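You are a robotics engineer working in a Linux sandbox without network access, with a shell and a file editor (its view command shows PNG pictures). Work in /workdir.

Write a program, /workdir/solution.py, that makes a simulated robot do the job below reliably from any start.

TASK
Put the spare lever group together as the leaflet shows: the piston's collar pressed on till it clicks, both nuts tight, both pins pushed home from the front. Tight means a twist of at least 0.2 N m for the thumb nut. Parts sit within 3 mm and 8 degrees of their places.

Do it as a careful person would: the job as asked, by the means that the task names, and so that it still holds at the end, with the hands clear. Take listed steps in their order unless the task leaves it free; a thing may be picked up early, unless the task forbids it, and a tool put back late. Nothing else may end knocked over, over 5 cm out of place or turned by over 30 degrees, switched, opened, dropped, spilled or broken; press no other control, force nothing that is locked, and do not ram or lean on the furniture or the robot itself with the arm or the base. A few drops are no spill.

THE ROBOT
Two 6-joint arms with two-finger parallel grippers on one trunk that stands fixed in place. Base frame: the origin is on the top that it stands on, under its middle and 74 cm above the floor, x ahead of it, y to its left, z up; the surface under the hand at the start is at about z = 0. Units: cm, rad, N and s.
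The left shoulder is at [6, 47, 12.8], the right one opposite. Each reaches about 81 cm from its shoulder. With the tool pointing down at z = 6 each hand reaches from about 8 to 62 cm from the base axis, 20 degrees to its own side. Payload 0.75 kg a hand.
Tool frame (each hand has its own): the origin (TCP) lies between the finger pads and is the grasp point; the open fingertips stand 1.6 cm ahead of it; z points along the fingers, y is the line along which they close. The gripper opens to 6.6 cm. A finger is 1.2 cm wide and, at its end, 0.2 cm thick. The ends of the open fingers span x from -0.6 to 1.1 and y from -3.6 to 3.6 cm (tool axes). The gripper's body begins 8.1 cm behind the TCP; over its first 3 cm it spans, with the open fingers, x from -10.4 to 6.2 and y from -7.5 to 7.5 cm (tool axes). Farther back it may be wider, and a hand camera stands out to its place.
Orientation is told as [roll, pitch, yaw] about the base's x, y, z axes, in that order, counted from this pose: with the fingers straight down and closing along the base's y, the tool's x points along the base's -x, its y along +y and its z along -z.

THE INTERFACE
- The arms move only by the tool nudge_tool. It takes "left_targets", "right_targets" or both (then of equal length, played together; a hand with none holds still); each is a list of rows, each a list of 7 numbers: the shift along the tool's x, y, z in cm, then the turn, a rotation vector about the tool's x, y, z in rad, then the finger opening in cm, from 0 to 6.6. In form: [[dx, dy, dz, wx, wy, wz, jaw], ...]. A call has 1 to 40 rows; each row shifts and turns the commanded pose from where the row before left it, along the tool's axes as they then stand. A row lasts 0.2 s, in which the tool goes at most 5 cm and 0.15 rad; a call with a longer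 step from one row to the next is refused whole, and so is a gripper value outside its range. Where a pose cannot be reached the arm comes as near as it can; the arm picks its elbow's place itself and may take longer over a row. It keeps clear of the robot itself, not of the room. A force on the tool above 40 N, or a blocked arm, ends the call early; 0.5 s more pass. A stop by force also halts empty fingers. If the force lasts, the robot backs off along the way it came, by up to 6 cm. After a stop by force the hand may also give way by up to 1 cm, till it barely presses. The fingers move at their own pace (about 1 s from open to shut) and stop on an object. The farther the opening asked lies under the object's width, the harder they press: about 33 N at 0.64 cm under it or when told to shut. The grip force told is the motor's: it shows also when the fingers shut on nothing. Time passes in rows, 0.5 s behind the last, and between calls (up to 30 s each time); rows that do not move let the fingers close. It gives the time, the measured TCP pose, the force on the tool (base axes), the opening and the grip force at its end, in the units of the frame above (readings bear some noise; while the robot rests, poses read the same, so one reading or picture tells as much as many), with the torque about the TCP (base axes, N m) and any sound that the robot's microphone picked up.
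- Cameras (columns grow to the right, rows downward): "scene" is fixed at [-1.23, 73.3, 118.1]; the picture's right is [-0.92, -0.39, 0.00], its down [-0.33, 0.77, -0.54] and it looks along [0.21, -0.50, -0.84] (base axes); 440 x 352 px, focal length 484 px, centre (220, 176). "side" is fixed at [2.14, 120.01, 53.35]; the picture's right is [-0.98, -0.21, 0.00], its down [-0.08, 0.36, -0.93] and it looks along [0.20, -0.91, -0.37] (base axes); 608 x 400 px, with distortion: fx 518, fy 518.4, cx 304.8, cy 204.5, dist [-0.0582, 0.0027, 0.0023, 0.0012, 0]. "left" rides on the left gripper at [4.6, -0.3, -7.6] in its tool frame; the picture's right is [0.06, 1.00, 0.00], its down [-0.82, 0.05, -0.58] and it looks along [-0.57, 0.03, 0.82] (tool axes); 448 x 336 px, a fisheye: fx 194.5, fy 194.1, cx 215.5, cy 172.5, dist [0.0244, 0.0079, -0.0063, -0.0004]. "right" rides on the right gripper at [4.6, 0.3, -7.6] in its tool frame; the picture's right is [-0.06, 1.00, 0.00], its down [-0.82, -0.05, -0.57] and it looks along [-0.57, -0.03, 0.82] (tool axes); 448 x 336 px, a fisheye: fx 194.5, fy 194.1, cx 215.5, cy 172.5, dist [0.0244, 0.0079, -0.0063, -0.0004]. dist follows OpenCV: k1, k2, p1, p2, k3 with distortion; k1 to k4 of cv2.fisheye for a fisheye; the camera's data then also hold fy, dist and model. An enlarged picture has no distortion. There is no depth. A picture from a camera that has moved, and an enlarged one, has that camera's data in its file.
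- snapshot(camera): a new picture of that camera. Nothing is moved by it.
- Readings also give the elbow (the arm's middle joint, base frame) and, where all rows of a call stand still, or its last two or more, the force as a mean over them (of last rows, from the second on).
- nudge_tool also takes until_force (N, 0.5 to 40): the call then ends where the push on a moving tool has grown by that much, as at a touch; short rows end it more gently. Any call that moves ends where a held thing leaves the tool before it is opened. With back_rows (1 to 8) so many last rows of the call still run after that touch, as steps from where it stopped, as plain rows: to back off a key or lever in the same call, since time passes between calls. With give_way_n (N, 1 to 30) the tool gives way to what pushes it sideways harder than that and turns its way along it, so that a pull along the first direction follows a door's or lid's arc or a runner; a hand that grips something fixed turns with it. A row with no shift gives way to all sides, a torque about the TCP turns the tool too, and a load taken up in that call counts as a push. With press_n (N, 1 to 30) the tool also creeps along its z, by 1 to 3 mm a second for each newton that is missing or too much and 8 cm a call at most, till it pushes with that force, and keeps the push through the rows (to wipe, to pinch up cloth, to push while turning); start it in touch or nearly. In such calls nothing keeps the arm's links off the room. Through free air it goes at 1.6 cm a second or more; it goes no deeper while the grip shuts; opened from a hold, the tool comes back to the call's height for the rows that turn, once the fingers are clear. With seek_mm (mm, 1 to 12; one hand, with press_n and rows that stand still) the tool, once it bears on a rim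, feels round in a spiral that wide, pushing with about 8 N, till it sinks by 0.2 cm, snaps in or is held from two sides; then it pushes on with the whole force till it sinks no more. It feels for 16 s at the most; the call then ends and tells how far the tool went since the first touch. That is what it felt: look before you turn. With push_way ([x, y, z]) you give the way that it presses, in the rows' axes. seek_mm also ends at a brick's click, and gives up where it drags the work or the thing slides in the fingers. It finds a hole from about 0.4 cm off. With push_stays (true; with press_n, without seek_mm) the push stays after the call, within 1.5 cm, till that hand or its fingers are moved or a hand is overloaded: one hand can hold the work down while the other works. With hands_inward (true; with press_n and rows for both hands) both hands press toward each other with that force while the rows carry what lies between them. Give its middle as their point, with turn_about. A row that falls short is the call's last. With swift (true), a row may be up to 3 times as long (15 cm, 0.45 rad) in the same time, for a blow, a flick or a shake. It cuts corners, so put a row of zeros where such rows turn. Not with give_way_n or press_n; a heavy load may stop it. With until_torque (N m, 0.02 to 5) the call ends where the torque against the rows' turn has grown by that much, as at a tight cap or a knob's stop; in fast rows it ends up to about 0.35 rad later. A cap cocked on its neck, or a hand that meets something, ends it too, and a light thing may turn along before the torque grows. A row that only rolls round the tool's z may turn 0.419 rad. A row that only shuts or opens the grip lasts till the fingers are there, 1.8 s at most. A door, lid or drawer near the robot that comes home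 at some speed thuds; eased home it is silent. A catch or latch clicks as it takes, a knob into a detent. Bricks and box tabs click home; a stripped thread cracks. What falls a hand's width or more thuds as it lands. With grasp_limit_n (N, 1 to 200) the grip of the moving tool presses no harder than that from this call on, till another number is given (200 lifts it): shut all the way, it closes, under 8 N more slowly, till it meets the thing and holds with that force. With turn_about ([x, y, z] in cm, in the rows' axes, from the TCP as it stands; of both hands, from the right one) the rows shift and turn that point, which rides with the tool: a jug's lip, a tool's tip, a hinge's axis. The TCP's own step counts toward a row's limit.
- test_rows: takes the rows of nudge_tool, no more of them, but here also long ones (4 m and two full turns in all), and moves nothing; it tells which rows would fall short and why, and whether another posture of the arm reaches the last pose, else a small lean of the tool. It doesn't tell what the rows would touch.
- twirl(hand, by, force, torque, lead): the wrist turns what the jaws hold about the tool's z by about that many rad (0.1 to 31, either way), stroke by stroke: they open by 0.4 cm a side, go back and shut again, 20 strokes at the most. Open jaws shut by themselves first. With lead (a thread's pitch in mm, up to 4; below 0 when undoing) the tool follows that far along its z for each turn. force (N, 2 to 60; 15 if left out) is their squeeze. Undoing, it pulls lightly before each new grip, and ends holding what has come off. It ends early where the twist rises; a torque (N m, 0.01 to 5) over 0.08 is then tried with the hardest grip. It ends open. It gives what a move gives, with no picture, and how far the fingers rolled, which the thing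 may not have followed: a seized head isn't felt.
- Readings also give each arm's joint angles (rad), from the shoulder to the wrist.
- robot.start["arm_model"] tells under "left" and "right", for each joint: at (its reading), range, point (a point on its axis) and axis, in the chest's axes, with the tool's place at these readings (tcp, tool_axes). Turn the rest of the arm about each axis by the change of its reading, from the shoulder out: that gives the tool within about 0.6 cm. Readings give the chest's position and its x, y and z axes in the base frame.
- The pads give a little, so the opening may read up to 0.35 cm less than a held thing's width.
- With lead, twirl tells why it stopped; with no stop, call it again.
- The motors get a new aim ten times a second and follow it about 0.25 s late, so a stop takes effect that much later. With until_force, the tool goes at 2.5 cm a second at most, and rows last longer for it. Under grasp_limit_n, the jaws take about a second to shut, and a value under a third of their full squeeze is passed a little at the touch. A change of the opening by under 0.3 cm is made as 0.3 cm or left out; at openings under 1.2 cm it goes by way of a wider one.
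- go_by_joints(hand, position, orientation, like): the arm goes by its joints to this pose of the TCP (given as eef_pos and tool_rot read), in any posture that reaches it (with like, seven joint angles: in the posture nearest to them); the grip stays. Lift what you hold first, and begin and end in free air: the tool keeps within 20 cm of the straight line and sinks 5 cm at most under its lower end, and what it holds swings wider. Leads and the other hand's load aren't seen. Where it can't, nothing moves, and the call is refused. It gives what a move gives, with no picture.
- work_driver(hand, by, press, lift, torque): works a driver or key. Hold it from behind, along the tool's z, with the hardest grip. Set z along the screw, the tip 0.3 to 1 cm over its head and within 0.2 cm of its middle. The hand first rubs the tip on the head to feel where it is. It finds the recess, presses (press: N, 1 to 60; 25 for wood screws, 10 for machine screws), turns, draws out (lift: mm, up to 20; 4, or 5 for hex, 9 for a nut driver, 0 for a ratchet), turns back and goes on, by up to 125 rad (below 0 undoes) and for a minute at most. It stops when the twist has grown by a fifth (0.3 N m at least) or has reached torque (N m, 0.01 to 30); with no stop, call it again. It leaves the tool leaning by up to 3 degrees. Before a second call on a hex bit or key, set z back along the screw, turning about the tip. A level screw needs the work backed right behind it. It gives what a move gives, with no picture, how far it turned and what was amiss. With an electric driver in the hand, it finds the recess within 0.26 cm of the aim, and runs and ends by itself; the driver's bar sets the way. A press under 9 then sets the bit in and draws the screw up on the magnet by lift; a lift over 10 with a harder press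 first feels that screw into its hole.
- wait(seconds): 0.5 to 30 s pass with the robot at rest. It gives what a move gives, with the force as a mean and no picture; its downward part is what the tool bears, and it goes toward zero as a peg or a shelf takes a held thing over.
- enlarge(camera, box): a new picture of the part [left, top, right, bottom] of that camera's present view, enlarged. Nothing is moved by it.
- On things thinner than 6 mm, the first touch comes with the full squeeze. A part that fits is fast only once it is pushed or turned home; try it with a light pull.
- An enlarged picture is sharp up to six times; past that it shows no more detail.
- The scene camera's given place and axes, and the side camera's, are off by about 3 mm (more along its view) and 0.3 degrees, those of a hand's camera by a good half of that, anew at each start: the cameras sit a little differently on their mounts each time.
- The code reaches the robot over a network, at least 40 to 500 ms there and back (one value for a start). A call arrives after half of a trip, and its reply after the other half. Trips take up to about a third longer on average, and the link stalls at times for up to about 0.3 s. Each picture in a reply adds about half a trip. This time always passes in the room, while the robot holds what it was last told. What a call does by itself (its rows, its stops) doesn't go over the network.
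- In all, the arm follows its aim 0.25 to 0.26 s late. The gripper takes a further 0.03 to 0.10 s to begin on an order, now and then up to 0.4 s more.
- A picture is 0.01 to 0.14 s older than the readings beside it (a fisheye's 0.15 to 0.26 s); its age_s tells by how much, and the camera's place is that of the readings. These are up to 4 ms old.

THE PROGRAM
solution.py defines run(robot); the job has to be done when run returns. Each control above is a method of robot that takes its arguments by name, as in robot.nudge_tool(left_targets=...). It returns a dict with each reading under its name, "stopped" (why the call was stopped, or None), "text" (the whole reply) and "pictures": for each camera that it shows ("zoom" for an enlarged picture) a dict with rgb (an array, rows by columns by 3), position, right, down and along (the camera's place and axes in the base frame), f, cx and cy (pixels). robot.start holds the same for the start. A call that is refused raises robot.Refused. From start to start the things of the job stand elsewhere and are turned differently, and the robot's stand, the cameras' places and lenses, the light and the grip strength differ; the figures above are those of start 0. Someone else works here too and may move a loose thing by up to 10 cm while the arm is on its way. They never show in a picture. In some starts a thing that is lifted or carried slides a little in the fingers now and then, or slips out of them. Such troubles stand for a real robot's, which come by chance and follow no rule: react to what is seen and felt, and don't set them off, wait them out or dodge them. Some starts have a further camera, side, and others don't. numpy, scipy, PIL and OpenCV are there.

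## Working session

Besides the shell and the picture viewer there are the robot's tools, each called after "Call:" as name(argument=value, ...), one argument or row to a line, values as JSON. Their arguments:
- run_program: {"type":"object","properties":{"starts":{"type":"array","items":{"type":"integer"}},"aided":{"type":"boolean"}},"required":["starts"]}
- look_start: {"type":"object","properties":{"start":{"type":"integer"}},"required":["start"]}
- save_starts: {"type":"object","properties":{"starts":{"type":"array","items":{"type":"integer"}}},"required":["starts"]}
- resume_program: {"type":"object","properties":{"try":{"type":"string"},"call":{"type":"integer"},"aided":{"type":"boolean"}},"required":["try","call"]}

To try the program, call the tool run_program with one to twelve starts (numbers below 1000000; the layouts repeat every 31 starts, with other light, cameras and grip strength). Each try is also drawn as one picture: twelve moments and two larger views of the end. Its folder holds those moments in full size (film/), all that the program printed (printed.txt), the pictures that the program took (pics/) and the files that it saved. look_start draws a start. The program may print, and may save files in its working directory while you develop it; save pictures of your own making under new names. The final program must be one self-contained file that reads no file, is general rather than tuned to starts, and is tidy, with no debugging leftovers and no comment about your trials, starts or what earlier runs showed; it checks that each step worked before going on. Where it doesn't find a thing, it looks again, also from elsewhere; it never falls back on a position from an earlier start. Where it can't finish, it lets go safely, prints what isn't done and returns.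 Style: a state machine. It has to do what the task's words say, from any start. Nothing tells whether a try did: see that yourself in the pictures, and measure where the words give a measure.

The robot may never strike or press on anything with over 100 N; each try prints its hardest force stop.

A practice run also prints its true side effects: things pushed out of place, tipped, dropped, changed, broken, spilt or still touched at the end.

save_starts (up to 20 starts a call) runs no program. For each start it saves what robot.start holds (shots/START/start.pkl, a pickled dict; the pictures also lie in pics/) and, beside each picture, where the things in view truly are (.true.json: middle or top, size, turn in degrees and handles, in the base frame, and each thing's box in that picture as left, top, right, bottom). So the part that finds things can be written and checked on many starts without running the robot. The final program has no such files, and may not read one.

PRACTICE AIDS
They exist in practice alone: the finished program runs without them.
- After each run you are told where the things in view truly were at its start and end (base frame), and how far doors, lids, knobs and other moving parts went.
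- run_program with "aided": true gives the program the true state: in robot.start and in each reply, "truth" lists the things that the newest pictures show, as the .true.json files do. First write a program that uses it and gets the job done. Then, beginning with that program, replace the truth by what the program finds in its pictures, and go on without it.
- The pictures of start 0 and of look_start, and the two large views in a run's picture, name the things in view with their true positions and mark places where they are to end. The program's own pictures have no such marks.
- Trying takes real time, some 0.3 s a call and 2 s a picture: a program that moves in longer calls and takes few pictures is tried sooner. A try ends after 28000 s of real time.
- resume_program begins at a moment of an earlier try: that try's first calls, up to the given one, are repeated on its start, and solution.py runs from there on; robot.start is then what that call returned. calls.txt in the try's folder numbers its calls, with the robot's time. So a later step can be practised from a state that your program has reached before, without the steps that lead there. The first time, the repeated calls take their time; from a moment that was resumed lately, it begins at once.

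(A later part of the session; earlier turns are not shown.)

Call:
run_program(
  starts=[1046,1047,1048,1049,1050,1051,1052,1053,1054,1055,1056,1057],
)

```text
start 1046: the program ran to its end; ended at 1549 s after 928 calls; force stops 0; side effects: none; picture: runs/101_start1046/film.png
truly, at the start (base frame, cm): spare group head middle [35.9, -0.7, 7.9], turned -84.0 degrees; cylinder liner middle [49.5, -5.7, 3.2], turned -84.0 degrees; piston middle [45.9, 28.4, 6.4], turned -107.0 degrees; piston seal middle [28.1, 30.2, 0.4], turned -98.0 degrees; piston seal middle [19.8, 4.3, 0.4], turned 119.0 degrees; spacer ring middle [48.8, 4.2, 0.4], turned -83.0 degrees; cylinder cover middle [29.5, -24.6, 2.3], turned -104.0 degrees; hand lever middle [39.0, -33.8, 3.9], turned -104.0 degrees; cross pin middle [29.9, -34.5, 3.4], turned -104.0 degrees; cross pin middle [28.7, -39.3, 3.4], turned -104.0 degrees; piston collar middle [33.4, 18.5, 0.8], turned -104.0 degrees; thumb nut middle [22.4, -30.8, 1.6], turned -18.0 degrees; thumb nut middle [19.0, -37.4, 1.6], turned -104.0 degrees; parts board middle [30.3, -31.5, 2.4], turned -104.0 degrees; lever group leaflet middle [64.2, -6.6, 13.3], turned -90.0 degrees; mill crank middle [41.6, 39.2, 16.3], turned -90.0 degrees
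truly, at the end (base frame, cm): spare group head middle [35.9, -0.7, 7.9], turned -84.0 degrees; cylinder liner middle [35.5, 3.3, 6.4], turned -74.0 degrees; piston middle [35.4, 3.3, 9.4], turned 97.0 degrees; piston seal middle [35.5, 3.3, 5.8], turned 30.0 degrees; piston seal middle [35.5, 3.3, 4.2], turned -36.0 degrees; spacer ring middle [35.5, 3.3, 5.0], turned -139.0 degrees; cylinder cover middle [35.4, 3.3, 10.1], turned 97.0 degrees; hand lever middle [36.1, -2.1, 14.8], turned -83.0 degrees; cross pin middle [34.5, 8.0, 14.8], turned -74.0 degrees; cross pin middle [35.0, 3.3, 14.8], turned -74.0 degrees; piston collar middle [35.4, 3.3, 7.1], turned -128.0 degrees; thumb nut middle [40.0, 3.8, 11.4], turned 141.0 degrees; thumb nut middle [30.9, 2.8, 11.4], turned -64.0 degrees; crank nut middle [41.6, 43.4, 16.3], turned -90.0 degrees; mill crank middle [41.6, 39.2, 16.3], turned -90.0 degrees; mill hopper middle [41.6, 43.4, 11.5], turned -90.0 degrees
Trouble while trying to put the liner in: the liner is not where it was
The lever group is put together.

start 1047: the program ran to its end; ended at 1450 s after 880 calls; force stops 0; side effects: none; picture: runs/101_start1047/film.png
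truly, at the start (base frame, cm): spare group head middle [34.7, -3.8, 7.9], turned -90.0 degrees; cylinder liner middle [46.8, -2.1, 3.2], turned -136.0 degrees; piston middle [48.5, 20.4, 6.4], turned -105.0 degrees; piston seal middle [46.8, 7.7, 0.4], turned -82.0 degrees; piston seal middle [19.0, -8.4, 0.4], turned -43.0 degrees; spacer ring middle [30.5, 23.7, 0.4], turned 90.0 degrees; cylinder cover middle [29.0, -24.5, 2.3], turned -96.0 degrees; hand lever middle [39.8, -32.1, 3.9], turned -96.0 degrees; cross pin middle [30.9, -34.2, 3.4], turned -96.0 degrees; cross pin middle [30.5, -39.2, 3.4], turned -96.0 degrees; piston collar middle [40.6, 18.2, 0.8], turned -119.0 degrees; thumb nut middle [21.2, -32.7, 1.6], turned -96.0 degrees; thumb nut middle [20.6, -38.7, 1.6], turned -96.0 degrees; crank nut middle [41.6, 43.4, 16.3], turned -90.0 degrees; mill crank middle [41.6, 39.2, 16.3], turned -90.0 degrees; mill hopper middle [41.6, 43.4, 11.5], turned -90.0 degrees
truly, at the end (base frame, cm): spare group head middle [34.7, -3.8, 7.9], turned -90.0 degrees; cylinder liner middle [34.7, 0.2, 6.4], turned 179.0 degrees; piston middle [34.7, 0.2, 9.4], turned -90.0 degrees; piston seal middle [34.7, 0.2, 5.8], turned -99.0 degrees; spacer ring middle [34.7, 0.2, 5.0], turned -131.0 degrees; cylinder cover middle [34.7, 0.1, 10.1], turned -90.0 degrees; hand lever middle [34.7, -5.2, 14.8], turned -90.0 degrees; cross pin middle [34.3, 5.0, 14.8], turned -85.0 degrees; cross pin middle [34.3, 0.2, 14.8], turned -87.0 degrees; thumb nut middle [39.3, 0.2, 11.4], turned 124.0 degrees; thumb nut middle [30.1, 0.2, 11.4], turned -4.0 degrees; crank nut middle [41.6, 43.4, 16.3], turned -90.0 degrees; mill crank middle [41.6, 39.2, 16.3], turned -90.0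 degrees; mill hopper middle [41.6, 43.4, 11.5], turned -90.0 degrees; ring burr middle [41.6, 43.4, 8.0], turned -90.0 degrees; cone burr middle [41.6, 43.4, 8.6], turned -90.0 degrees
The lever group is put together.

start 1048: the program ran to its end; ended at 1815 s after 1104 calls; force stops 0; side effects: none; picture: runs/101_start1048/film.png
truly, at the start (base frame, cm): spare group head middle [46.1, 2.4, 7.9], turned 91.0 degrees; cylinder liner middle [30.1, -3.8, 3.2], turned 19.0 degrees; piston middle [45.8, 25.0, 6.4], turned -109.0 degrees; piston seal middle [23.2, 25.9, 0.4], turned 177.0 degrees; piston seal middle [20.9, 3.6, 0.4], turned 124.0 degrees; spacer ring middle [43.3, 17.8, 0.4], turned 10.0 degrees; cylinder cover middle [24.6, -28.6, 2.3], turned -60.0 degrees; hand lever middle [37.9, -28.6, 3.9], turned -60.0 degrees; cross pin middle [31.8, -35.4, 3.4], turned -60.0 degrees; cross pin middle [34.3, -39.7, 3.4], turned -60.0 degrees; piston collar middle [34.4, 13.0, 0.8], turned 103.0 degrees; thumb nut middle [23.0, -39.9, 1.6], turned -60.0 degrees; thumb nut middle [26.0, -45.1, 1.6], turned -60.0 degrees; crank nut middle [41.6, 43.4, 16.3], turned -90.0 degrees; mill crank middle [41.6, 39.2, 16.3], turned -90.0 degrees; mill hopper middle [41.6, 43.4, 11.5], turned -90.0 degrees
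truly, at the end (base frame, cm): spare group head middle [44.2, -0.3, 7.9], turned 79.0 degrees; cylinder liner middle [43.5, -4.2, 6.4], turned 12.0 degrees; piston middle [43.5, -4.2, 9.4], turned 78.0 degrees; piston seal middle [43.4, -4.2, 5.8], turned 79.0 degrees; spacer ring middle [43.5, -4.2, 5.0], turned -34.0 degrees; cylinder cover middle [43.5, -4.2, 10.1], turned 79.0 degrees; hand lever middle [44.5, 1.0, 14.8], turned 78.0 degrees; cross pin middle [42.9, -9.0, 14.8], turned -76.0 degrees; cross pin middle [15.1, -0.5, 0.7], turned 138.0 degrees; piston collar middle [43.5, -4.2, 7.1], turned 124.0 degrees; thumb nut middle [38.9, -3.3, 11.4], turned -39.0 degrees; thumb nut middle [47.9, -5.1, 11.4], turned 107.0 degrees; crank nut middle [41.6, 43.4, 16.3], turned -90.0 degrees; mill crank middle [41.6, 39.2, 16.3], turned -90.0 degrees; mill hopper middle [41.6, 43.4, 11.5], turned -90.0 degrees; ring burr middle [41.6, 43.4, 8.0], turned -90.0 degrees
Trouble while trying to put the spacer ring on: the spacer ring is not seen in the liner
Trouble while trying to put a pin in: the pin is hidden
Trouble while trying to put a pin in: the pin cannot be brought to its place in this grip
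Trouble while trying to put a pin in: the pin cannot be brought to its place in this grip
Trouble while trying to put a pin in: the pin cannot be brought to its place in this grip
Trouble while trying to put a pin in: the pin cannot be brought to its place in this grip
Trouble while trying to put a pin in: the pin cannot be brought to its place in this grip
Trouble while trying to put a pin in: the pin cannot be brought to its place in this grip
Trouble while trying to put a pin in: the pin cannot be brought to its place in this grip
Not done: put a pin in; push a pin home; push a pin home

start 1049: the program ran to its end; ended at 1528 s after 865 calls; force stops 0; side effects: none; picture: runs/101_start1049/film.png
truly, at the start (base frame, cm): spare group head middle [30.5, 3.4, 7.9], turned -97.0 degrees; cylinder liner middle [40.3, 21.3, 3.2], turned -108.0 degrees; piston middle [43.4, 34.2, 6.4], turned 19.0 degrees; piston seal middle [14.7, 12.0, 0.4], turned 95.0 degrees; piston seal middle [13.2, 26.6, 0.4], turned -2.0 degrees; spacer ring middle [26.4, 35.5, 0.4], turned -110.0 degrees; cylinder cover middle [27.0, -18.6, 2.3], turned -90.0 degrees; hand lever middle [38.5, -25.2, 3.9], turned -90.0 degrees; cross pin middle [29.9, -28.1, 3.4], turned -90.0 degrees; cross pin middle [29.9, -33.1, 3.4], turned -90.0 degrees; piston collar middle [24.8, 23.4, 0.8], turned -59.0 degrees; thumb nut middle [20.0, -27.6, 1.6], turned -90.0 degrees; thumb nut middle [20.0, -33.6, 1.6], turned -90.0 degrees; mill crank middle [36.6, 49.2, 16.3], turned -90.0 degrees; crank nut middle [36.6, 53.4, 16.3], turned -90.0 degrees; mill hopper middle [36.6, 53.4, 11.5], turned -90.0 degrees
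truly, at the end (base frame, cm): spare group head middle [30.5, 3.3, 7.9], turned -97.0 degrees; cylinder liner middle [31.0, 7.3, 6.4], turned 172.0 degrees; piston middle [31.0, 7.3, 9.4], turned -96.0 degrees; piston seal middle [31.0, 7.3, 4.2], turned -143.0 degrees; piston seal middle [31.0, 7.3, 5.8], turned 9.0 degrees; spacer ring middle [31.0, 7.3, 5.0], turned 157.0 degrees; cylinder cover middle [31.0, 7.2, 10.1], turned 83.0 degrees; hand lever middle [30.4, 1.9, 14.8], turned -96.0 degrees; cross pin middle [31.1, 12.1, 14.8], turned -89.0 degrees; cross pin middle [30.6, 7.3, 14.8], turned -92.0 degrees; piston collar middle [31.0, 7.3, 7.1], turned -86.0 degrees; thumb nut middle [35.6, 6.8, 11.4], turned 1.0 degrees; thumb nut middle [26.4, 7.9, 11.4], turned -110.0 degrees; mill crank middle [36.6, 49.2, 16.3], turned -90.0 degrees; crank nut middle [36.6, 53.4, 16.3], turned -90.0 degrees; mill hopper middle [36.6, 53.4, 11.5], turned -90.0 degrees
Trouble while trying to put the spacer ring on: the left arm stopped in row 5 (left hand): the held thing left the tool; the commanded pose is now the measured one
Trouble while trying to put the spacer ring on: the left arm stopped in row 4 (left hand): the held thing left the tool; the commanded pose is now the measured one
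Trouble while trying to put the cover on: the right arm stopped in row 2 (right hand): the held thing left the tool; the commanded pose is now the measured one
The lever group is put together.

start 1050: the program ran to its end; ended at 1543 s after 905 calls; force stops 0; side effects: none; picture: runs/101_start1050/film.png
truly, at the start (base frame, cm): spare group head middle [27.1, -0.5, 7.9], turned 177.0 degrees; cylinder liner middle [41.5, 16.3, 3.2], turned 63.0 degrees; piston middle [42.5, 25.5, 6.4], turned -111.0 degrees; piston seal middle [23.5, 39.1, 0.4], turned -142.0 degrees; piston seal middle [16.3, 16.6, 0.4], turned -166.0 degrees; spacer ring middle [30.7, 26.1, 0.4], turned 108.0 degrees; cylinder cover middle [25.3, -17.4, 2.3], turned -88.0 degrees; hand lever middle [37.0, -23.6, 3.9], turned -88.0 degrees; cross pin middle [28.4, -26.8, 3.4], turned -88.0 degrees; cross pin middle [28.6, -31.8, 3.4], turned -88.0 degrees; piston collar middle [30.9, 12.6, 0.8], turned 46.0 degrees; thumb nut middle [19.6, -25.1, 1.6], turned 177.0 degrees; thumb nut middle [20.0, -34.3, 1.6], turned -102.0 degrees; parts board middle [28.0, -23.8, 2.4], turned -88.0 degrees; lever group leaflet middle [59.2, 3.4, 13.3], turned -90.0 degrees
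truly, at the end (base frame, cm): spare group head middle [27.1, -0.5, 7.9], turned 177.0 degrees; cylinder liner middle [31.1, -0.7, 6.4], turned 73.0 degrees; piston middle [31.0, -0.7, 9.4], turned 177.0 degrees; piston seal middle [31.0, -0.7, 5.8], turned 98.0 degrees; piston seal middle [31.0, -0.7, 4.2], turned -112.0 degrees; spacer ring middle [31.0, -0.7, 5.0], turned 132.0 degrees; cylinder cover middle [31.0, -0.6, 10.1], turned 177.0 degrees; hand lever middle [25.6, -0.5, 14.8], turned 177.0 degrees; cross pin middle [35.9, -0.5, 14.8], turned -173.0 degrees; cross pin middle [31.1, -0.3, 14.8], turned 175.0 degrees; piston collar middle [31.0, -0.7, 7.1], turned 46.0 degrees; thumb nut middle [31.3, 3.9, 11.4], turned 131.0 degrees; thumb nut middle [30.8, -5.3, 11.4], turned -86.0 degrees; mill crank middle [36.6, 49.2, 16.3], turned -90.0 degrees; crank nut middle [36.6, 53.4, 16.3], turned -90.0 degrees; mill hopper middle [36.6, 53.4, 11.5], turned -90.0 degrees
The lever group is put together.

start 1051: the program ran to its end; ended at 1619 s after 1039 calls; force stops 0; side effects: none; picture: runs/101_start1051/film.png
truly, at the start (base frame, cm): spare group head middle [24.3, -4.6, 7.9], turned 2.0 degrees; cylinder liner middle [12.3, 10.4, 3.2], turned 110.0 degrees; piston middle [43.8, 22.2, 6.4], turned -31.0 degrees; piston seal middle [19.8, 20.1, 0.4], turned 170.0 degrees; piston seal middle [25.1, 10.8, 0.4], turned -3.0 degrees; spacer ring middle [40.8, -4.0, 0.4], turned 131.0 degrees; cylinder cover middle [22.7, -19.9, 2.3], turned -89.0 degrees; hand lever middle [34.3, -26.3, 3.9], turned -89.0 degrees; cross pin middle [25.8, -29.4, 3.4], turned -89.0 degrees; cross pin middle [25.9, -34.4, 3.4], turned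 -89.0 degrees; piston collar middle [31.7, 21.1, 0.8], turned 137.0 degrees; thumb nut middle [15.9, -29.1, 1.6], turned -89.0 degrees; thumb nut middle [16.0, -35.1, 1.6], turned -89.0 degrees; crank nut middle [36.6, 48.4, 16.3], turned -90.0 degrees; mill crank middle [36.6, 44.2, 16.3], turned -90.0 degrees; mill hopper middle [36.6, 48.4, 11.5], turned -90.0 degrees
truly, at the end (base frame, cm): spare group head middle [24.3, -4.6, 7.9], turned 2.0 degrees; cylinder liner middle [20.3, -4.6, 6.4], turned -155.0 degrees; piston middle [20.4, -4.7, 9.4], turned -178.0 degrees; cylinder cover middle [20.4, -4.7, 10.1], turned -178.0 degrees; hand lever middle [25.7, -4.5, 14.8], turned 2.0 degrees; cross pin middle [15.6, -5.3, 14.8], turned 5.0 degrees; cross pin middle [20.4, -5.1, 14.8], turned 3.0 degrees; thumb nut middle [20.5, -9.3, 11.4], turned -166.0 degrees; thumb nut middle [20.2, -0.1, 11.4], turned 176.0 degrees; crank nut middle [36.6, 48.4, 16.3], turned -90.0 degrees; mill crank middle [36.6, 44.2, 16.3], turned -90.0 degrees; mill hopper middle [36.6, 48.4, 11.5], turned -90.0 degrees; ring burr middle [36.6, 48.4, 8.0], turned -90.0 degrees; cone burr middle [36.6, 48.4, 8.6], turned -90.0 degrees; coffee mill middle [36.6, 48.4, 8.2], turned -90.0 degrees; worn cone burr middle [22.6, 41.4, 2.0], turned -90.0 degrees
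Trouble while trying to put the liner in: not found: thumb nut
Trouble while trying to start a thumb nut: the fingers met something beside the thumb nut
Trouble while trying to put the lever on: the right arm stopped in row 7 (right hand): the held thing left the tool; the commanded pose is now the measured one
Trouble while trying to put the lever on: the right arm stopped in row 5 (right hand): the held thing left the tool; the commanded pose is now the measured one
The lever group is put together.

start 1052: the program ran to its end; ended at 1453 s after 891 calls; force stops 0; side effects: none; picture: runs/101_start1052/film.png
truly, at the start (base frame, cm): spare group head middle [31.1, 1.2, 7.9], turned -90.0 degrees; cylinder liner middle [43.3, 20.7, 3.2], turned 120.0 degrees; piston middle [33.7, 29.7, 6.4], turned -71.0 degrees; piston seal middle [15.8, 3.6, 0.4], turned -114.0 degrees; piston seal middle [13.1, -5.2, 0.4], turned -141.0 degrees; spacer ring middle [42.7, -3.1, 0.4], turned -97.0 degrees; cylinder cover middle [28.0, -21.6, 2.3], turned -99.0 degrees; hand lever middle [38.4, -29.9, 3.9], turned -99.0 degrees; cross pin middle [29.4, -31.4, 3.4], turned -99.0 degrees; cross pin middle [28.7, -36.4, 3.4], turned -99.0 degrees; piston collar middle [24.7, 19.6, 0.8], turned -86.0 degrees; thumb nut middle [20.8, -27.9, 1.6], turned 59.0 degrees; thumb nut middle [18.8, -35.3, 1.6], turned -99.0 degrees; crank nut middle [36.6, 48.4, 16.3], turned -90.0 degrees; mill crank middle [36.6, 44.2, 16.3], turned -90.0 degrees; mill hopper middle [36.6, 48.4, 11.5], turned -90.0 degrees
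truly, at the end (base frame, cm): spare group head middle [31.1, 1.2, 7.9], turned -90.0 degrees; cylinder liner middle [31.2, 5.1, 6.4], turned 120.0 degrees; piston middle [31.1, 5.1, 9.4], turned 90.0 degrees; piston seal middle [31.2, 5.1, 4.2], turned 85.0 degrees; piston seal middle [31.2, 5.1, 5.8], turned -48.0 degrees; spacer ring middle [31.1, 5.1, 5.0], turned -109.0 degrees; cylinder cover middle [31.2, 5.1, 10.1], turned 89.0 degrees; hand lever middle [31.1, -0.3, 14.8], turned -90.0 degrees; cross pin middle [30.8, 9.9, 14.8], turned -82.0 degrees; cross pin middle [30.7, 5.1, 14.8], turned -86.0 degrees; piston collar middle [31.1, 5.1, 7.1], turned -53.0 degrees; thumb nut middle [35.8, 5.1, 11.4], turned -93.0 degrees; thumb nut middle [26.6, 5.2, 11.4], turned -70.0 degrees; crank nut middle [36.6, 48.4, 16.3], turned -90.0 degrees; mill crank middle [36.6, 44.2, 16.3], turned -90.0 degrees; mill hopper middle [36.6, 48.4, 11.5], turned -90.0 degrees
The lever group is put together.

start 1053: the program ran to its end; ended at 1756 s after 972 calls; force stops 0; side effects: none; picture: runs/101_start1053/film.png
truly, at the start (base frame, cm): spare group head middle [14.6, 24.3, 7.9], turned 166.0 degrees; cylinder liner middle [36.7, 29.6, 3.2], turned 112.0 degrees; piston middle [45.2, 30.8, 6.4], turned -100.0 degrees; piston seal middle [22.2, 39.5, 0.4], turned -91.0 degrees; piston seal middle [10.8, 1.2, 0.4], turned -136.0 degrees; spacer ring middle [33.1, 13.0, 0.4], turned 45.0 degrees; cylinder cover middle [28.0, -16.3, 2.3], turned -84.0 degrees; hand lever middle [40.2, -21.6, 3.9], turned -84.0 degrees; cross pin middle [32.0, -25.4, 3.4], turned -84.0 degrees; cross pin middle [32.5, -30.4, 3.4], turned -84.0 degrees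; piston collar middle [41.0, 12.9, 0.8], turned -118.0 degrees; thumb nut middle [22.1, -26.0, 1.6], turned -84.0 degrees; thumb nut middle [22.7, -32.0, 1.6], turned -84.0 degrees; parts board middle [31.2, -22.5, 2.4], turned -84.0 degrees; lever group leaflet middle [59.3, 3.6, 13.3], turned -90.0 degrees; mill crank middle [36.6, 49.2, 16.3], turned -90.0 degrees
truly, at the end (base frame, cm): spare group head middle [14.6, 24.3, 7.9], turned 166.0 degrees; cylinder liner middle [18.5, 23.3, 6.4], turned 101.0 degrees; piston middle [18.4, 23.3, 9.4], turned -13.0 degrees; piston seal middle [18.5, 23.3, 5.8], turned -80.0 degrees; piston seal middle [18.5, 23.3, 4.2], turned 85.0 degrees; spacer ring middle [18.5, 23.3, 5.0], turned 100.0 degrees; cylinder cover middle [18.4, 23.3, 10.1], turned 166.0 degrees; hand lever middle [13.2, 24.5, 14.8], turned 167.0 degrees; cross pin middle [23.2, 22.6, 14.8], turned 170.0 degrees; cross pin middle [18.5, 23.7, 14.8], turned 168.0 degrees; piston collar middle [18.4, 23.3, 7.1], turned -83.0 degrees; thumb nut middle [19.6, 27.8, 11.4], turned -121.0 degrees; thumb nut middle [17.4, 18.9, 11.4], turned -117.0 degrees; mill crank middle [36.6, 49.2, 16.3], turned -90.0 degrees; crank nut middle [36.6, 53.4, 16.3], turned -90.0 degrees; mill hopper middle [36.6, 53.4, 11.5], turned -90.0 degrees
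Trouble while trying to put the piston in: the left arm stopped in row 7 (left hand): the held thing left the tool; the commanded pose is now the measured one
Trouble while trying to put the lever on: the right arm stopped in row 7 (right hand): the held thing left the tool; the commanded pose is now the measured one
The lever group is put together.

start 1054: the program ran to its end; ended at 1700 s after 846 calls; force stops 0; side effects: none; picture: runs/101_start1054/film.png
truly, at the start (base frame, cm): spare group head middle [27.0, 6.0, 7.9], turned 89.0 degrees; cylinder liner middle [47.2, 15.1, 3.2], turned 58.0 degrees; piston middle [42.8, 34.7, 6.4], turned -104.0 degrees; piston seal middle [22.9, 31.2, 0.4], turned -112.0 degrees; piston seal middle [28.5, 39.6, 0.4], turned -136.0 degrees; spacer ring middle [39.2, 6.1, 0.4], turned 13.0 degrees; cylinder cover middle [29.2, -18.7, 2.3], turned -63.0 degrees; hand lever middle [42.4, -19.5, 3.9], turned -63.0 degrees; cross pin middle [36.0, -25.9, 3.4], turned -63.0 degrees; cross pin middle [38.2, -30.4, 3.4], turned -63.0 degrees; piston collar middle [34.5, 25.3, 0.8], turned -52.0 degrees; thumb nut middle [26.9, -29.9, 1.6], turned -63.0 degrees; thumb nut middle [31.8, -35.2, 1.6], turned 98.0 degrees; parts board middle [34.3, -23.4, 2.4], turned -63.0 degrees; lever group leaflet middle [64.3, 2.2, 13.3], turned -91.0 degrees
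truly, at the end (base frame, cm): spare group head middle [27.0, 6.0, 7.9], turned 89.0 degrees; cylinder liner middle [27.0, 2.0, 6.4], turned 58.0 degrees; piston middle [27.0, 2.0, 9.4], turned 89.0 degrees; piston seal middle [27.0, 2.0, 5.8], turned -120.0 degrees; piston seal middle [27.0, 2.0, 4.2], turned 178.0 degrees; spacer ring middle [27.0, 2.0, 5.0], turned 92.0 degrees; cylinder cover middle [27.0, 2.0, 10.1], turned 89.0 degrees; hand lever middle [27.1, 7.4, 14.8], turned 89.0 degrees; cross pin middle [27.3, -2.8, 14.8], turned 88.0 degrees; cross pin middle [27.4, 2.0, 14.8], turned 83.0 degrees; piston collar middle [27.0, 2.0, 7.1], turned -81.0 degrees; thumb nut middle [31.6, 1.9, 11.4], turned -115.0 degrees; thumb nut middle [22.4, 2.1, 11.4], turned 85.0 degrees; mill crank middle [41.6, 49.2, 16.3], turned -90.0 degrees; crank nut middle [41.6, 53.4, 16.3], turned -90.0 degrees; mill hopper middle [41.6, 53.4, 11.5], turned -90.0 degrees
The lever group is put together.

start 1055: the program ran to its end; ended at 1420 s after 859 calls; force stops 0; side effects: none; picture: runs/101_start1055/film.png
truly, at the start (base frame, cm): spare group head middle [23.4, 8.9, 7.9], turned -102.0 degrees; cylinder liner middle [47.9, 23.4, 3.2], turned -120.0 degrees; piston middle [44.1, 35.9, 6.4], turned -99.0 degrees; piston seal middle [35.8, 41.3, 0.4], turned -61.0 degrees; piston seal middle [41.5, 12.2, 0.4], turned -153.0 degrees; spacer ring middle [25.0, 39.7, 0.4], turned 92.0 degrees; cylinder cover middle [36.4, -17.5, 2.3], turned -124.0 degrees; hand lever middle [42.3, -29.4, 3.9], turned -124.0 degrees; cross pin middle [33.5, -27.0, 3.4], turned -124.0 degrees; cross pin middle [30.7, -31.1, 3.4], turned -124.0 degrees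; piston collar middle [37.1, 26.4, 0.8], turned -92.0 degrees; thumb nut middle [25.6, -21.1, 1.6], turned -124.0 degrees; thumb nut middle [20.6, -26.3, 1.6], turned 165.0 degrees; parts board middle [34.8, -24.3, 2.4], turned -124.0 degrees; lever group leaflet middle [64.2, 3.4, 13.3], turned -90.0 degrees; mill crank middle [41.6, 49.2, 16.3], turned -90.0 degrees
truly, at the end (base frame, cm): spare group head middle [23.4, 8.9, 7.9], turned -102.0 degrees; cylinder liner middle [24.3, 12.8, 6.4], turned -57.0 degrees; piston middle [24.3, 12.8, 9.4], turned -101.0 degrees; piston seal middle [24.3, 12.8, 4.2], turned -9.0 degrees; piston seal middle [24.3, 12.8, 5.8], turned -167.0 degrees; spacer ring middle [24.2, 12.9, 5.0], turned 80.0 degrees; cylinder cover middle [24.3, 12.8, 10.1], turned -102.0 degrees; hand lever middle [23.2, 7.5, 14.8], turned -101.0 degrees; cross pin middle [24.8, 17.6, 14.8], turned -98.0 degrees; cross pin middle [23.9, 12.9, 14.8], turned -92.0 degrees; piston collar middle [24.3, 12.8, 7.1], turned -126.0 degrees; thumb nut middle [19.8, 13.8, 11.4], turned -130.0 degrees; thumb nut middle [28.8, 11.9, 11.4], turned -53.0 degrees; mill crank middle [41.6, 49.2, 16.3], turned -90.0 degrees; crank nut middle [41.6, 53.4, 16.3], turned -90.0 degrees; mill hopper middle [41.6, 53.4, 11.5], turned -90.0 degrees
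The lever group is put together.

start 1056: the program ran to its end; ended at 1647 s after 933 calls; force stops 0; side effects: none; picture: runs/101_start1056/film.png
truly, at the start (base frame, cm): spare group head middle [32.9, 3.6, 7.9], turned -80.0 degrees; cylinder liner middle [21.7, 38.0, 3.2], turned -173.0 degrees; piston middle [49.1, 34.1, 6.4], turned -100.0 degrees; piston seal middle [36.0, 32.9, 0.4], turned 53.0 degrees; piston seal middle [14.2, 13.0, 0.4], turned 42.0 degrees; spacer ring middle [47.2, 20.2, 0.4], turned -112.0 degrees; cylinder cover middle [24.7, -17.2, 2.3], turned -91.0 degrees; hand lever middle [36.1, -23.9, 3.9], turned -91.0 degrees; cross pin middle [27.5, -26.7, 3.4], turned -91.0 degrees; cross pin middle [27.4, -31.7, 3.4], turned -91.0 degrees; piston collar middle [39.5, 22.7, 0.8], turned -121.0 degrees; thumb nut middle [17.3, -24.8, 1.6], turned 13.0 degrees; thumb nut middle [17.5, -32.1, 1.6], turned -91.0 degrees; parts board middle [27.1, -23.7, 2.4], turned -91.0 degrees; lever group leaflet middle [64.5, 4.0, 13.3], turned -89.0 degrees; mill crank middle [41.6, 49.2, 16.3], turned -90.0 degrees
truly, at the end (base frame, cm): spare group head middle [32.9, 3.6, 7.9], turned -79.0 degrees; cylinder liner middle [32.2, 7.5, 6.4], turned 168.0 degrees; piston middle [32.2, 7.5, 9.4], turned 101.0 degrees; piston seal middle [32.2, 7.5, 5.8], turned 31.0 degrees; piston seal middle [32.2, 7.6, 4.2], turned 12.0 degrees; spacer ring middle [32.2, 7.6, 5.0], turned -101.0 degrees; cylinder cover middle [32.1, 7.5, 10.1], turned 100.0 degrees; hand lever middle [33.2, 2.2, 14.8], turned -79.0 degrees; cross pin middle [30.9, 12.2, 14.8], turned -70.0 degrees; cross pin middle [31.8, 7.5, 14.8], turned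 -76.0 degrees; piston collar middle [32.2, 7.5, 7.1], turned -154.0 degrees; thumb nut middle [27.6, 6.7, 11.4], turned -67.0 degrees; thumb nut middle [36.7, 8.4, 11.4], turned -59.0 degrees; mill crank middle [41.6, 49.2, 16.3], turned -90.0 degrees; crank nut middle [41.6, 53.4, 16.3], turned -90.0 degrees; mill hopper middle [41.6, 53.4, 11.5], turned -90.0 degrees
The lever group is put together.

start 1057: the program ran to its end; ended at 1534 s after 982 calls; force stops 0; side effects: none; picture: runs/101_start1057/film.png
truly, at the start (base frame, cm): spare group head middle [36.1, -8.2, 7.9], turned -179.0 degrees; cylinder liner middle [37.7, 19.5, 3.2], turned 19.0 degrees; piston middle [47.3, 18.3, 6.4], turned -106.0 degrees; piston seal middle [18.4, 26.0, 0.4], turned -177.0 degrees; piston seal middle [25.3, 3.7, 0.4], turned -72.0 degrees; spacer ring middle [45.9, 10.0, 0.4], turned -158.0 degrees; cylinder cover middle [27.8, -27.5, 2.3], turned -93.0 degrees; hand lever middle [39.0, -34.7, 3.9], turned -93.0 degrees; cross pin middle [30.2, -37.1, 3.4], turned -93.0 degrees; cross pin middle [30.0, -42.1, 3.4], turned -93.0 degrees; piston collar middle [38.9, 2.8, 0.8], turned -80.0 degrees; thumb nut middle [20.4, -36.2, 1.6], turned -93.0 degrees; thumb nut middle [19.3, -43.9, 1.6], turned -27.0 degrees; crank nut middle [41.6, 43.4, 16.3], turned -90.0 degrees; mill hopper middle [41.6, 43.4, 11.5], turned -90.0 degrees; mill crank middle [41.6, 39.2, 16.3], turned -90.0 degrees
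truly, at the end (base frame, cm): spare group head middle [36.1, -8.2, 7.9], turned -179.0 degrees; cylinder liner middle [40.1, -8.2, 6.4], turned -113.0 degrees; piston middle [40.1, -8.2, 9.4], turned -179.0 degrees; piston seal middle [40.1, -8.2, 5.8], turned -114.0 degrees; spacer ring middle [40.1, -8.1, 5.0], turned 137.0 degrees; cylinder cover middle [40.0, -8.2, 10.1], turned -179.0 degrees; hand lever middle [34.7, -8.3, 14.8], turned -179.0 degrees; cross pin middle [44.9, -7.7, 14.8], turned -29.0 degrees; cross pin middle [40.1, -7.8, 14.8], turned -47.0 degrees; piston collar middle [40.1, -8.2, 7.1], turned -13.0 degrees; thumb nut middle [40.2, -12.8, 11.4], turned -141.0 degrees; thumb nut middle [40.0, -3.6, 11.4], turned 4.0 degrees; crank nut middle [41.6, 43.4, 16.3], turned -90.0 degrees; mill crank middle [41.6, 39.2, 16.3], turned -90.0 degrees; mill hopper middle [41.6, 43.4, 11.5], turned -90.0 degrees; ring burr middle [41.6, 43.4, 8.0], turned -90.0 degrees
Trouble while trying to put the first seal on: the seal is not seen in the liner
The lever group is put together.
```

View /workdir/runs/101_start1048/film.png

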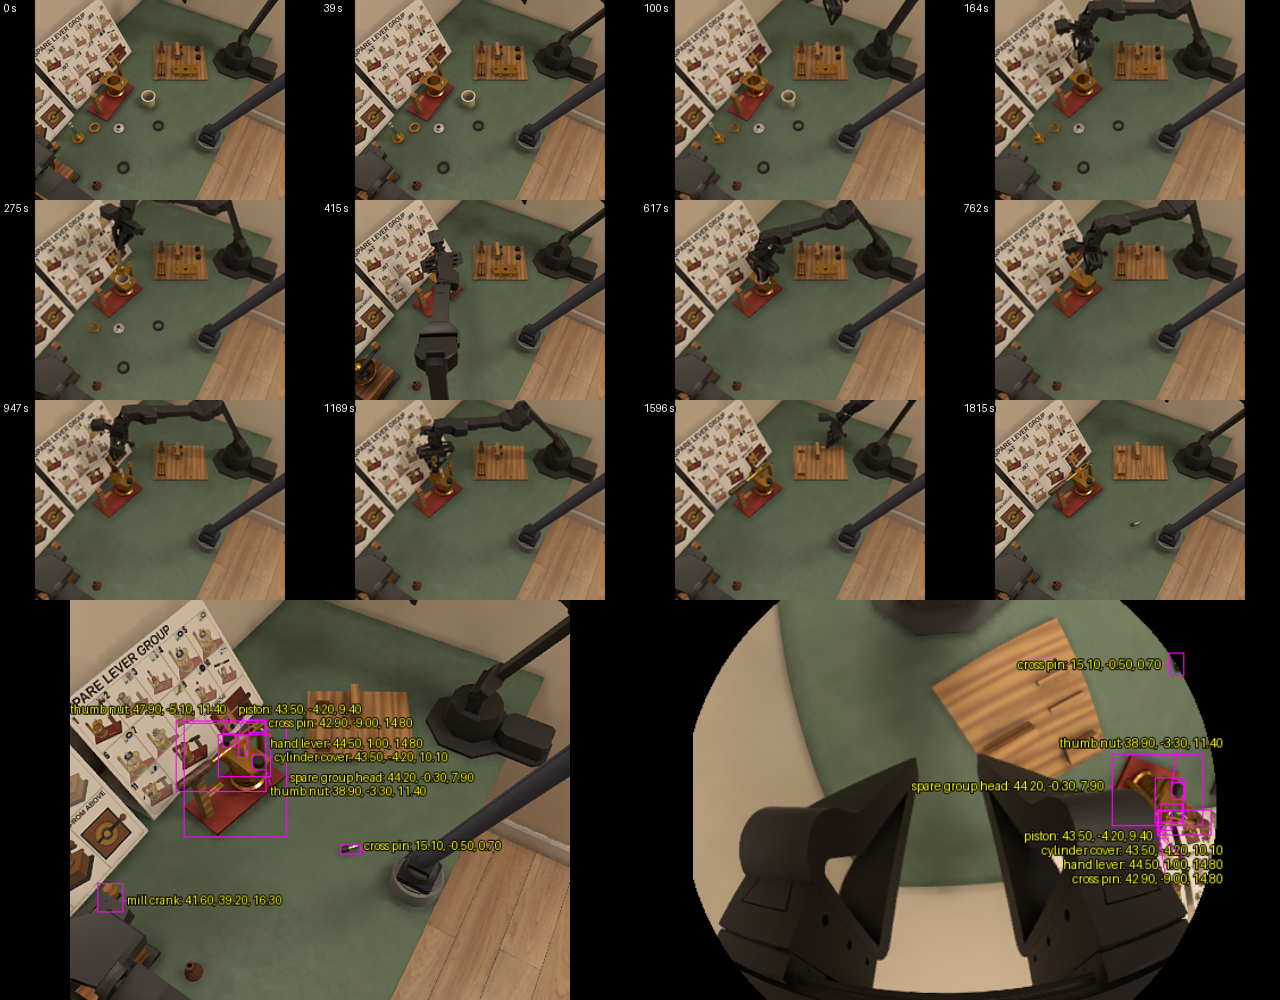

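```bash
cd /workdir; ls runs/101_start1048 runs/101_start1048/pics | head -20; wc -l runs/101_start1048/calls.txt; tail -3 runs/101_start1048/calls.txt | cut -c1-200; ls src; sed -n '/^def way_off/,$p' src/h_moves.py; grep -n "def " src/h_moves.py
```

```text
runs/101_start1048:
calls.txt
film
film.png
pics
printed.txt
solution.py

runs/101_start1048/pics:
000_left.json
000_left.png
000_right.json
000_right.png
000_scene.json
000_scene.png
000_side.json
000_side.png
003_zoom.json
003_zoom.png
006_zoom.json
1104 runs/101_start1048/calls.txt
1102 1810.3 s nudge_tool
1103 1814.1 s nudge_tool
1104 1815.2 s nudge_tool
a_geom.py
b_shapes.py
c_parts.py
d_vision.py
e_belief.py
f_arms.py
g_plan.py
h_moves.py
h_views.py
i_cell.py
i_find.py
j_hands.py
k_fit.py
l_job.py
def way_off(kind, pose, grip, berth):
    """The straight way by which a part is taken up; the open fingers come by it too."""
    if berth:
        return berth.way() * max(1.0, float((berth.world(berth.back) - pose)[:3, 3] @ berth.way()))
    ends = carry(pose @ grip.pose, PINCH)[2]
    return UP * max(1.0, carry(pose, kind.points)[:, 2].max() - ends + 0.7)


def stand_to_take(arm, kind, pose, grip, room, berth, limit):
    return best_stand(arm, pose, kind, grip, way_off(kind, pose, grip, berth), wide_for(grip), room, True, limit)


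def stand_to_leave(arm, kind, place, grip, room, limit, drop, slack=0.0):
    back = place.way() * (place.back - drop)
    return best_stand(arm, place.world(drop), kind, grip, back, loose_for(grip.width), room, True, limit, slack)


def stand_with_load(arm, place, room, limit):
    """The stand for leaving the held part as it lies in the fingers, or None; and how far before its place to let go."""
    best, drop = None, place.drop
    for sooner in (0.0, 0.2, 0.45):
        stand = stand_to_leave(arm, arm.held.kind, place, Grip(inv(arm.held.pose), arm.width, 0), room,
                               best.cost - 2.0 if best else limit, place.drop + sooner, 0.6)
        if stand:
            best, drop = stand, place.drop + sooner
    return best, drop


def best_move(kind, pose, berth, place, rooms, shunned, limit=9.0):
    """The best way for one of the arms in `rooms` to bring a part from `pose` to its place; None if there is none.

    Grips like those of the `shunned` moves cost more.
    """
    best = None
    for grip, (arm, room) in itertools.product(sorted(grips_for(kind, pose), key=lambda g: g.cost), rooms.items()):
        cost = grip.cost + sum(move.arm is arm and norm(gap(move.grip.pose, grip.pose)[3:]) < 0.2 for move in shunned)
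        left = (best.cost if best else limit) - cost
        leave = left > 0 and stand_to_leave(arm, kind, place, grip, room, left, place.drop)
        take = leave and stand_to_take(arm, kind, pose, grip, room, berth, left - leave.cost)
        if take:
            best = Move(arm, grip, place, take, cost + take.cost + leave.cost)
    return best


def free_spots(kind, rest, room, toward):
    """Places on the table for a part in this pose of `rest`, the roomiest and nearest to `toward` first."""
    yaws = np.arange(8 if kind is LEVER or not stands_up(rest) else 4 if kind.symmetry else 1) * math.pi / 4
    above = Room([], table=False)
    above.back, above.size, above.clutter = room.back, room.size, room.clutter
    rated = []
    for x, y, yaw in itertools.product(np.arange(8, 48, 2.5), np.arange(-30, 31, 2.5), yaws):
        pose = flat(x, y, 0, yaw) @ rest
        free = above.distance(carry(pose, kind.points[::4]), 6.0).min()
        if free > 2.0:
            rated.append((0.08 * norm(pose[:2, 3] - toward) + 0.25 * (6.0 - free) ** 1.5, pose))
    return [Place(None, pose, 1.5) for _, pose in sorted(rated, key=lambda r: r[0])]


def unlike(spots, count):
    """The first few of these spots that differ much from each other."""
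    picked = []
    for spot in spots:
        if len(picked) < count and all(norm(gap(spot.pose, other.pose) * (1, 1, 1, 8, 8, 8)) > 6 for other in picked):
            picked.append(spot)
    return picked


def first_move(thing, place, rooms, shunned):
    """The move that brings a thing to its place, or else to a spot on the table from which that can be done.

    A tipped part that cannot be set upright from where it lies is first laid down with its top toward the shoulder,
    and one that is upside down is first laid down in any way.
    """
    kind, pose, room = thing.kind, thing.world(), next(iter(rooms.values()))
    tipped, upside_down = is_tipped(kind, pose), pose[2, 2] < -0.9
    best = None if tipped else best_move(kind, pose, thing.berth, place, rooms, shunned)
    cost = best.cost if best else math.inf
    if cost < 3.0:
        return best
    for count, spot in enumerate(unlike(free_spots(kind, rest_of(kind), room, RELAY_AREA), 8 if tipped else 24)):
        if count < 4 or best is None:
            first = best_move(kind, pose, thing.berth, spot, rooms, shunned, min(9.0, cost - RELAY_COST))
            left = first and min(9.0, cost - RELAY_COST - first.cost)
            second = first and best_move(kind, spot.pose, None, place, rooms, shunned, left)
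            if second:
                best, cost = first, first.cost + second.cost + RELAY_COST
    for spot in unlike(free_spots(kind, TIPPED[kind], room, RELAY_AREA), 40) if tipped and best is None else ():
        facing = {arm: rooms[arm] for arm in rooms if unit(arm.shoulder - spot.pose[:3, 3]) @ spot.pose[:3, 2] > 0.75}
        best = best or best_move(kind, pose, None, spot, rooms if upside_down else facing, shunned)
    return best


def move_away(thing, crowded, rooms):
    """A move that takes a loose thing that is near a `crowded` point to a spot well away from there; or None."""
    if norm(thing.middle() - crowded) > CROWDING:
        return None
    spots = free_spots(thing.kind, rest_of(thing.kind), next(iter(rooms.values())), RELAY_AREA)
    spots = unlike([spot for spot in spots if norm(spot.pose[:3, 3] - crowded) > CROWDING + 2], 6)
    return next(filter(None, (best_move(thing.kind, thing.world(), None, spot, rooms, []) for spot in spots)), None)
16:    def __init__(self, holder, pose, back, drop=0.05, gates=(), axis=UP):
19:    def way(self):
22:    def world(self, distance=0.0):
25:    def has_entered(self, pose):
31:    def bends(self):
41:    def __init__(self, lever, x, slides):
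45:    def slid(self):
48:    def world(self, distance=0.0):
51:    def bends(self):
58:    def __init__(self, arm, grip, place, take, cost):
62:def wide_for(grip):
66:def loose_for(width):
70:def way_off(kind, pose, grip, berth):
78:def stand_to_take(arm, kind, pose, grip, room, berth, limit):
82:def stand_to_leave(arm, kind, place, grip, room, limit, drop, slack=0.0):
87:def stand_with_load(arm, place, room, limit):
98:def best_move(kind, pose, berth, place, rooms, shunned, limit=9.0):
114:def free_spots(kind, rest, room, toward):
128:def unlike(spots, count):
137:def first_move(thing, place, rooms, shunned):
162:def move_away(thing, crowded, rooms):
```

```bash
cd /workdir; awk '{printf "%s:%s:%s ", $1,$2,substr($4,1,3)}' runs/101_start1048/calls.txt | tr ' ' '\n' | tail -135 | tr '\n' ' '; ls runs/101_start1048/pics/*.png | sed 's/.*\///' | sort -n | tail -45 | tr '\n' ' '
```

```text
970:1585.0:nud 971:1586.3:nud 972:1587.3:nud 973:1588.4:nud 974:1588.5:enl 975:1590.3:nud 976:1591.7:nud 977:1591.8:enl 978:1593.7:nud 979:1594.9:nud 980:1596.2:nud 981:1596.3:enl 982:1598.3:nud 983:1600.3:nud 984:1600.5:enl 985:1602.0:nud 986:1603.8:nud 987:1605.1:nud 988:1605.3:enl 989:1611.9:nud 990:1612.0:sna 991:1614.8:nud 992:1616.2:nud 993:1617.7:nud 994:1619.1:nud 995:1620.0:nud 996:1621.8:nud 997:1623.9:nud 998:1624.0:enl 999:1630.3:nud 1000:1639.1:nud 1001:1642.3:nud 1002:1642.5:sna 1003:1645.0:nud 1004:1645.2:enl 1005:1647.4:nud 1006:1647.6:enl 1007:1648.9:nud 1008:1650.1:nud 1009:1651.0:nud 1010:1652.0:nud 1011:1653.7:nud 1012:1653.8:enl 1013:1660.2:nud 1014:1660.4:sna 1015:1663.3:nud 1016:1663.5:enl 1017:1664.9:nud 1018:1666.4:nud 1019:1667.6:nud 1020:1668.5:nud 1021:1669.9:nud 1022:1672.0:nud 1023:1672.1:enl 1024:1674.9:nud 1025:1675.1:sna 1026:1683.9:nud 1027:1684.0:enl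 1028:1686.2:nud 1029:1686.4:enl 1030:1687.7:nud 1031:1688.9:nud 1032:1690.2:nud 1033:1691.0:nud 1034:1692.1:nud 1035:1693.8:nud 1036:1693.9:enl 1037:1695.4:nud 1038:1697.3:nud 1039:1698.6:nud 1040:1700.5:nud 1041:1700.6:enl 1042:1706.6:nud 1043:1706.7:sna 1044:1709.9:nud 1045:1711.3:nud 1046:1712.8:nud 1047:1714.2:nud 1048:1715.1:nud 1049:1716.9:nud 1050:1719.0:nud 1051:1719.2:enl 1052:1724.0:nud 1053:1727.1:nud 1054:1727.3:sna 1055:1728.6:nud 1056:1728.8:enl 1057:1734.0:nud 1058:1734.2:enl 1059:1735.8:nud 1060:1737.3:nud 1061:1738.1:nud 1062:1739.2:nud 1063:1744.9:nud 1064:1745.0:enl 1065:1746.5:nud 1066:1747.8:nud 1067:1748.0:enl 1068:1756.0:nud 1069:1756.1:sna 1070:1759.1:nud 1071:1760.5:nud 1072:1761.8:nud 1073:1763.2:nud 1074:1764.7:nud 1075:1765.5:nud 1076:1767.0:nud 1077:1769.1:nud 1078:1769.2:enl 1079:1774.2:nud 1080:1774.4:sna 1081:1775.5:nud 1082:1775.7:enl 1083:1777.9:nud 1084:1778.0:enl 1085:1779.7:nud 1086:1781.2:nud 1087:1782.0:nud 1088:1783.3:nud 1089:1785.3:nud 1090:1785.5:enl 1091:1787.0:nud 1092:1788.8:nud 1093:1789.0:enl 1094:1789.7:sna 1095:1792.7:nud 1096:1794.1:nud 1097:1795.6:nud 1098:1797.0:nud 1099:1798.0:nud 1100:1799.4:nud 1101:1801.5:nud 1102:1810.3:nud 1103:1814.1:nud 1104:1815.2:nud 992_zoom.png 1006_zoom.png 1007_zoom.png 1008_zoom.png 1009_zoom.png 1012_zoom.png 1013_zoom.png 1017_right.png 1019_zoom.png 1020_zoom.png 1022_zoom.png 1033_zoom.png 1036_zoom.png 1041_zoom.png 1044_zoom.png 1048_zoom.png 1050_right.png 1058_zoom.png 1062_right.png 1064_zoom.png 1066_zoom.png 1072_zoom.png 1074_right.png 1076_zoom.png 1083_zoom.png 1085_right.png 1088_zoom.png 1090_zoom.png 1097_zoom.png 1102_zoom.png 1104_right.png 1112_zoom.png 1115_right.png 1117_zoom.png 1119_zoom.png 1125_zoom.png 1128_zoom.png 1130_right.png 1139_zoom.png 1142_right.png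 1144_zoom.png 1146_zoom.png 1152_zoom.png 1155_zoom.png 1156_right.png 
```

```bash
cd /workdir/runs/101_start1048/pics; python3 /workdir/dev/mont.py /tmp/m.png 6 260 1033_zoom.png 1036_zoom.png 1041_zoom.png 1044_zoom.png 1048_zoom.png 1058_zoom.png 1064_zoom.png 1066_zoom.png 1072_zoom.png 1076_zoom.png 1083_zoom.png 1088_zoom.png 1090_zoom.png 1097_zoom.png 1102_zoom.png 1112_zoom.png 1117_zoom.png 1128_zoom.png; cd /workdir; sed -n 1,68p src/h_moves.py
```

```text
# ---------------------------------------------------------------- planning to move a part

RELAY_COST, RELAY_AREA = 2.0, np.array([18.0, 0.0])
CROWDING = 13.0  # a part this near may be in the way of a hand


class Place:
    """Where a part is to rest: a pose on `holder`, or on the table if there is none.

    The part comes along `axis` from `back` cm away and is let go `drop` cm before it is there.
    `gates` are the distances on that way at which it meets an opening.
    """

    slides = False

    def __init__(self, holder, pose, back, drop=0.05, gates=(), axis=UP):
        self.holder, self.pose, self.back, self.drop, self.gates, self.axis = holder, pose, back, drop, gates, axis

    def way(self):
        return self.holder.world()[:3, :3] @ self.axis if self.holder else self.axis

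    def world(self, distance=0.0):
        return shift(*self.way() * distance) @ (self.holder.world() @ self.pose if self.holder else self.pose)

    def has_entered(self, pose):
        """Whether a part at this pose is past the first gate."""
        off = (pose - self.world())[:3, 3]
        along = off @ self.way()
        return bool(self.gates) and along < self.gates[0] - 0.3 and norm(off - along * self.way()) < 0.8

    def bends(self):
        """The distances between which the way in steps aside."""
        return ()


class PinHole(Place):
    """A pin's place in the lever. If the lever `slides`, the pin's tip takes it along to where the holes are in line."""

    TIP_IN, IN_LINE = 2.18, -0.04

    def __init__(self, lever, x, slides):
        super().__init__(lever, shift(x, -0.84, 0) @ ALONG_Y, 3.7, 0.08, [2.5], FRONT)
        self.slides = slides

    def slid(self):
        return self.holder.pose[0, 3] - self.IN_LINE if self.slides else 0.0

    def world(self, distance=0.0):
        return shift(*-self.holder.world()[:3, 0] * self.slid() * (distance < self.TIP_IN)) @ super().world(distance)

    def bends(self):
        return (self.TIP_IN, self.TIP_IN - 0.01) if self.slid() > 0.25 else ()


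class Move:
    """An arm and a grip to bring a part to a place, with how the arm stands to take it."""

    def __init__(self, arm, grip, place, take, cost):
        self.arm, self.grip, self.place, self.take, self.cost = arm, grip, place, take, cost


def wide_for(grip):
    return min(grip.width + 1.4, JAW_MAX)


def loose_for(width):
    return min(width + (1.4 if width < 2 else 0.8), JAW_MAX)
```

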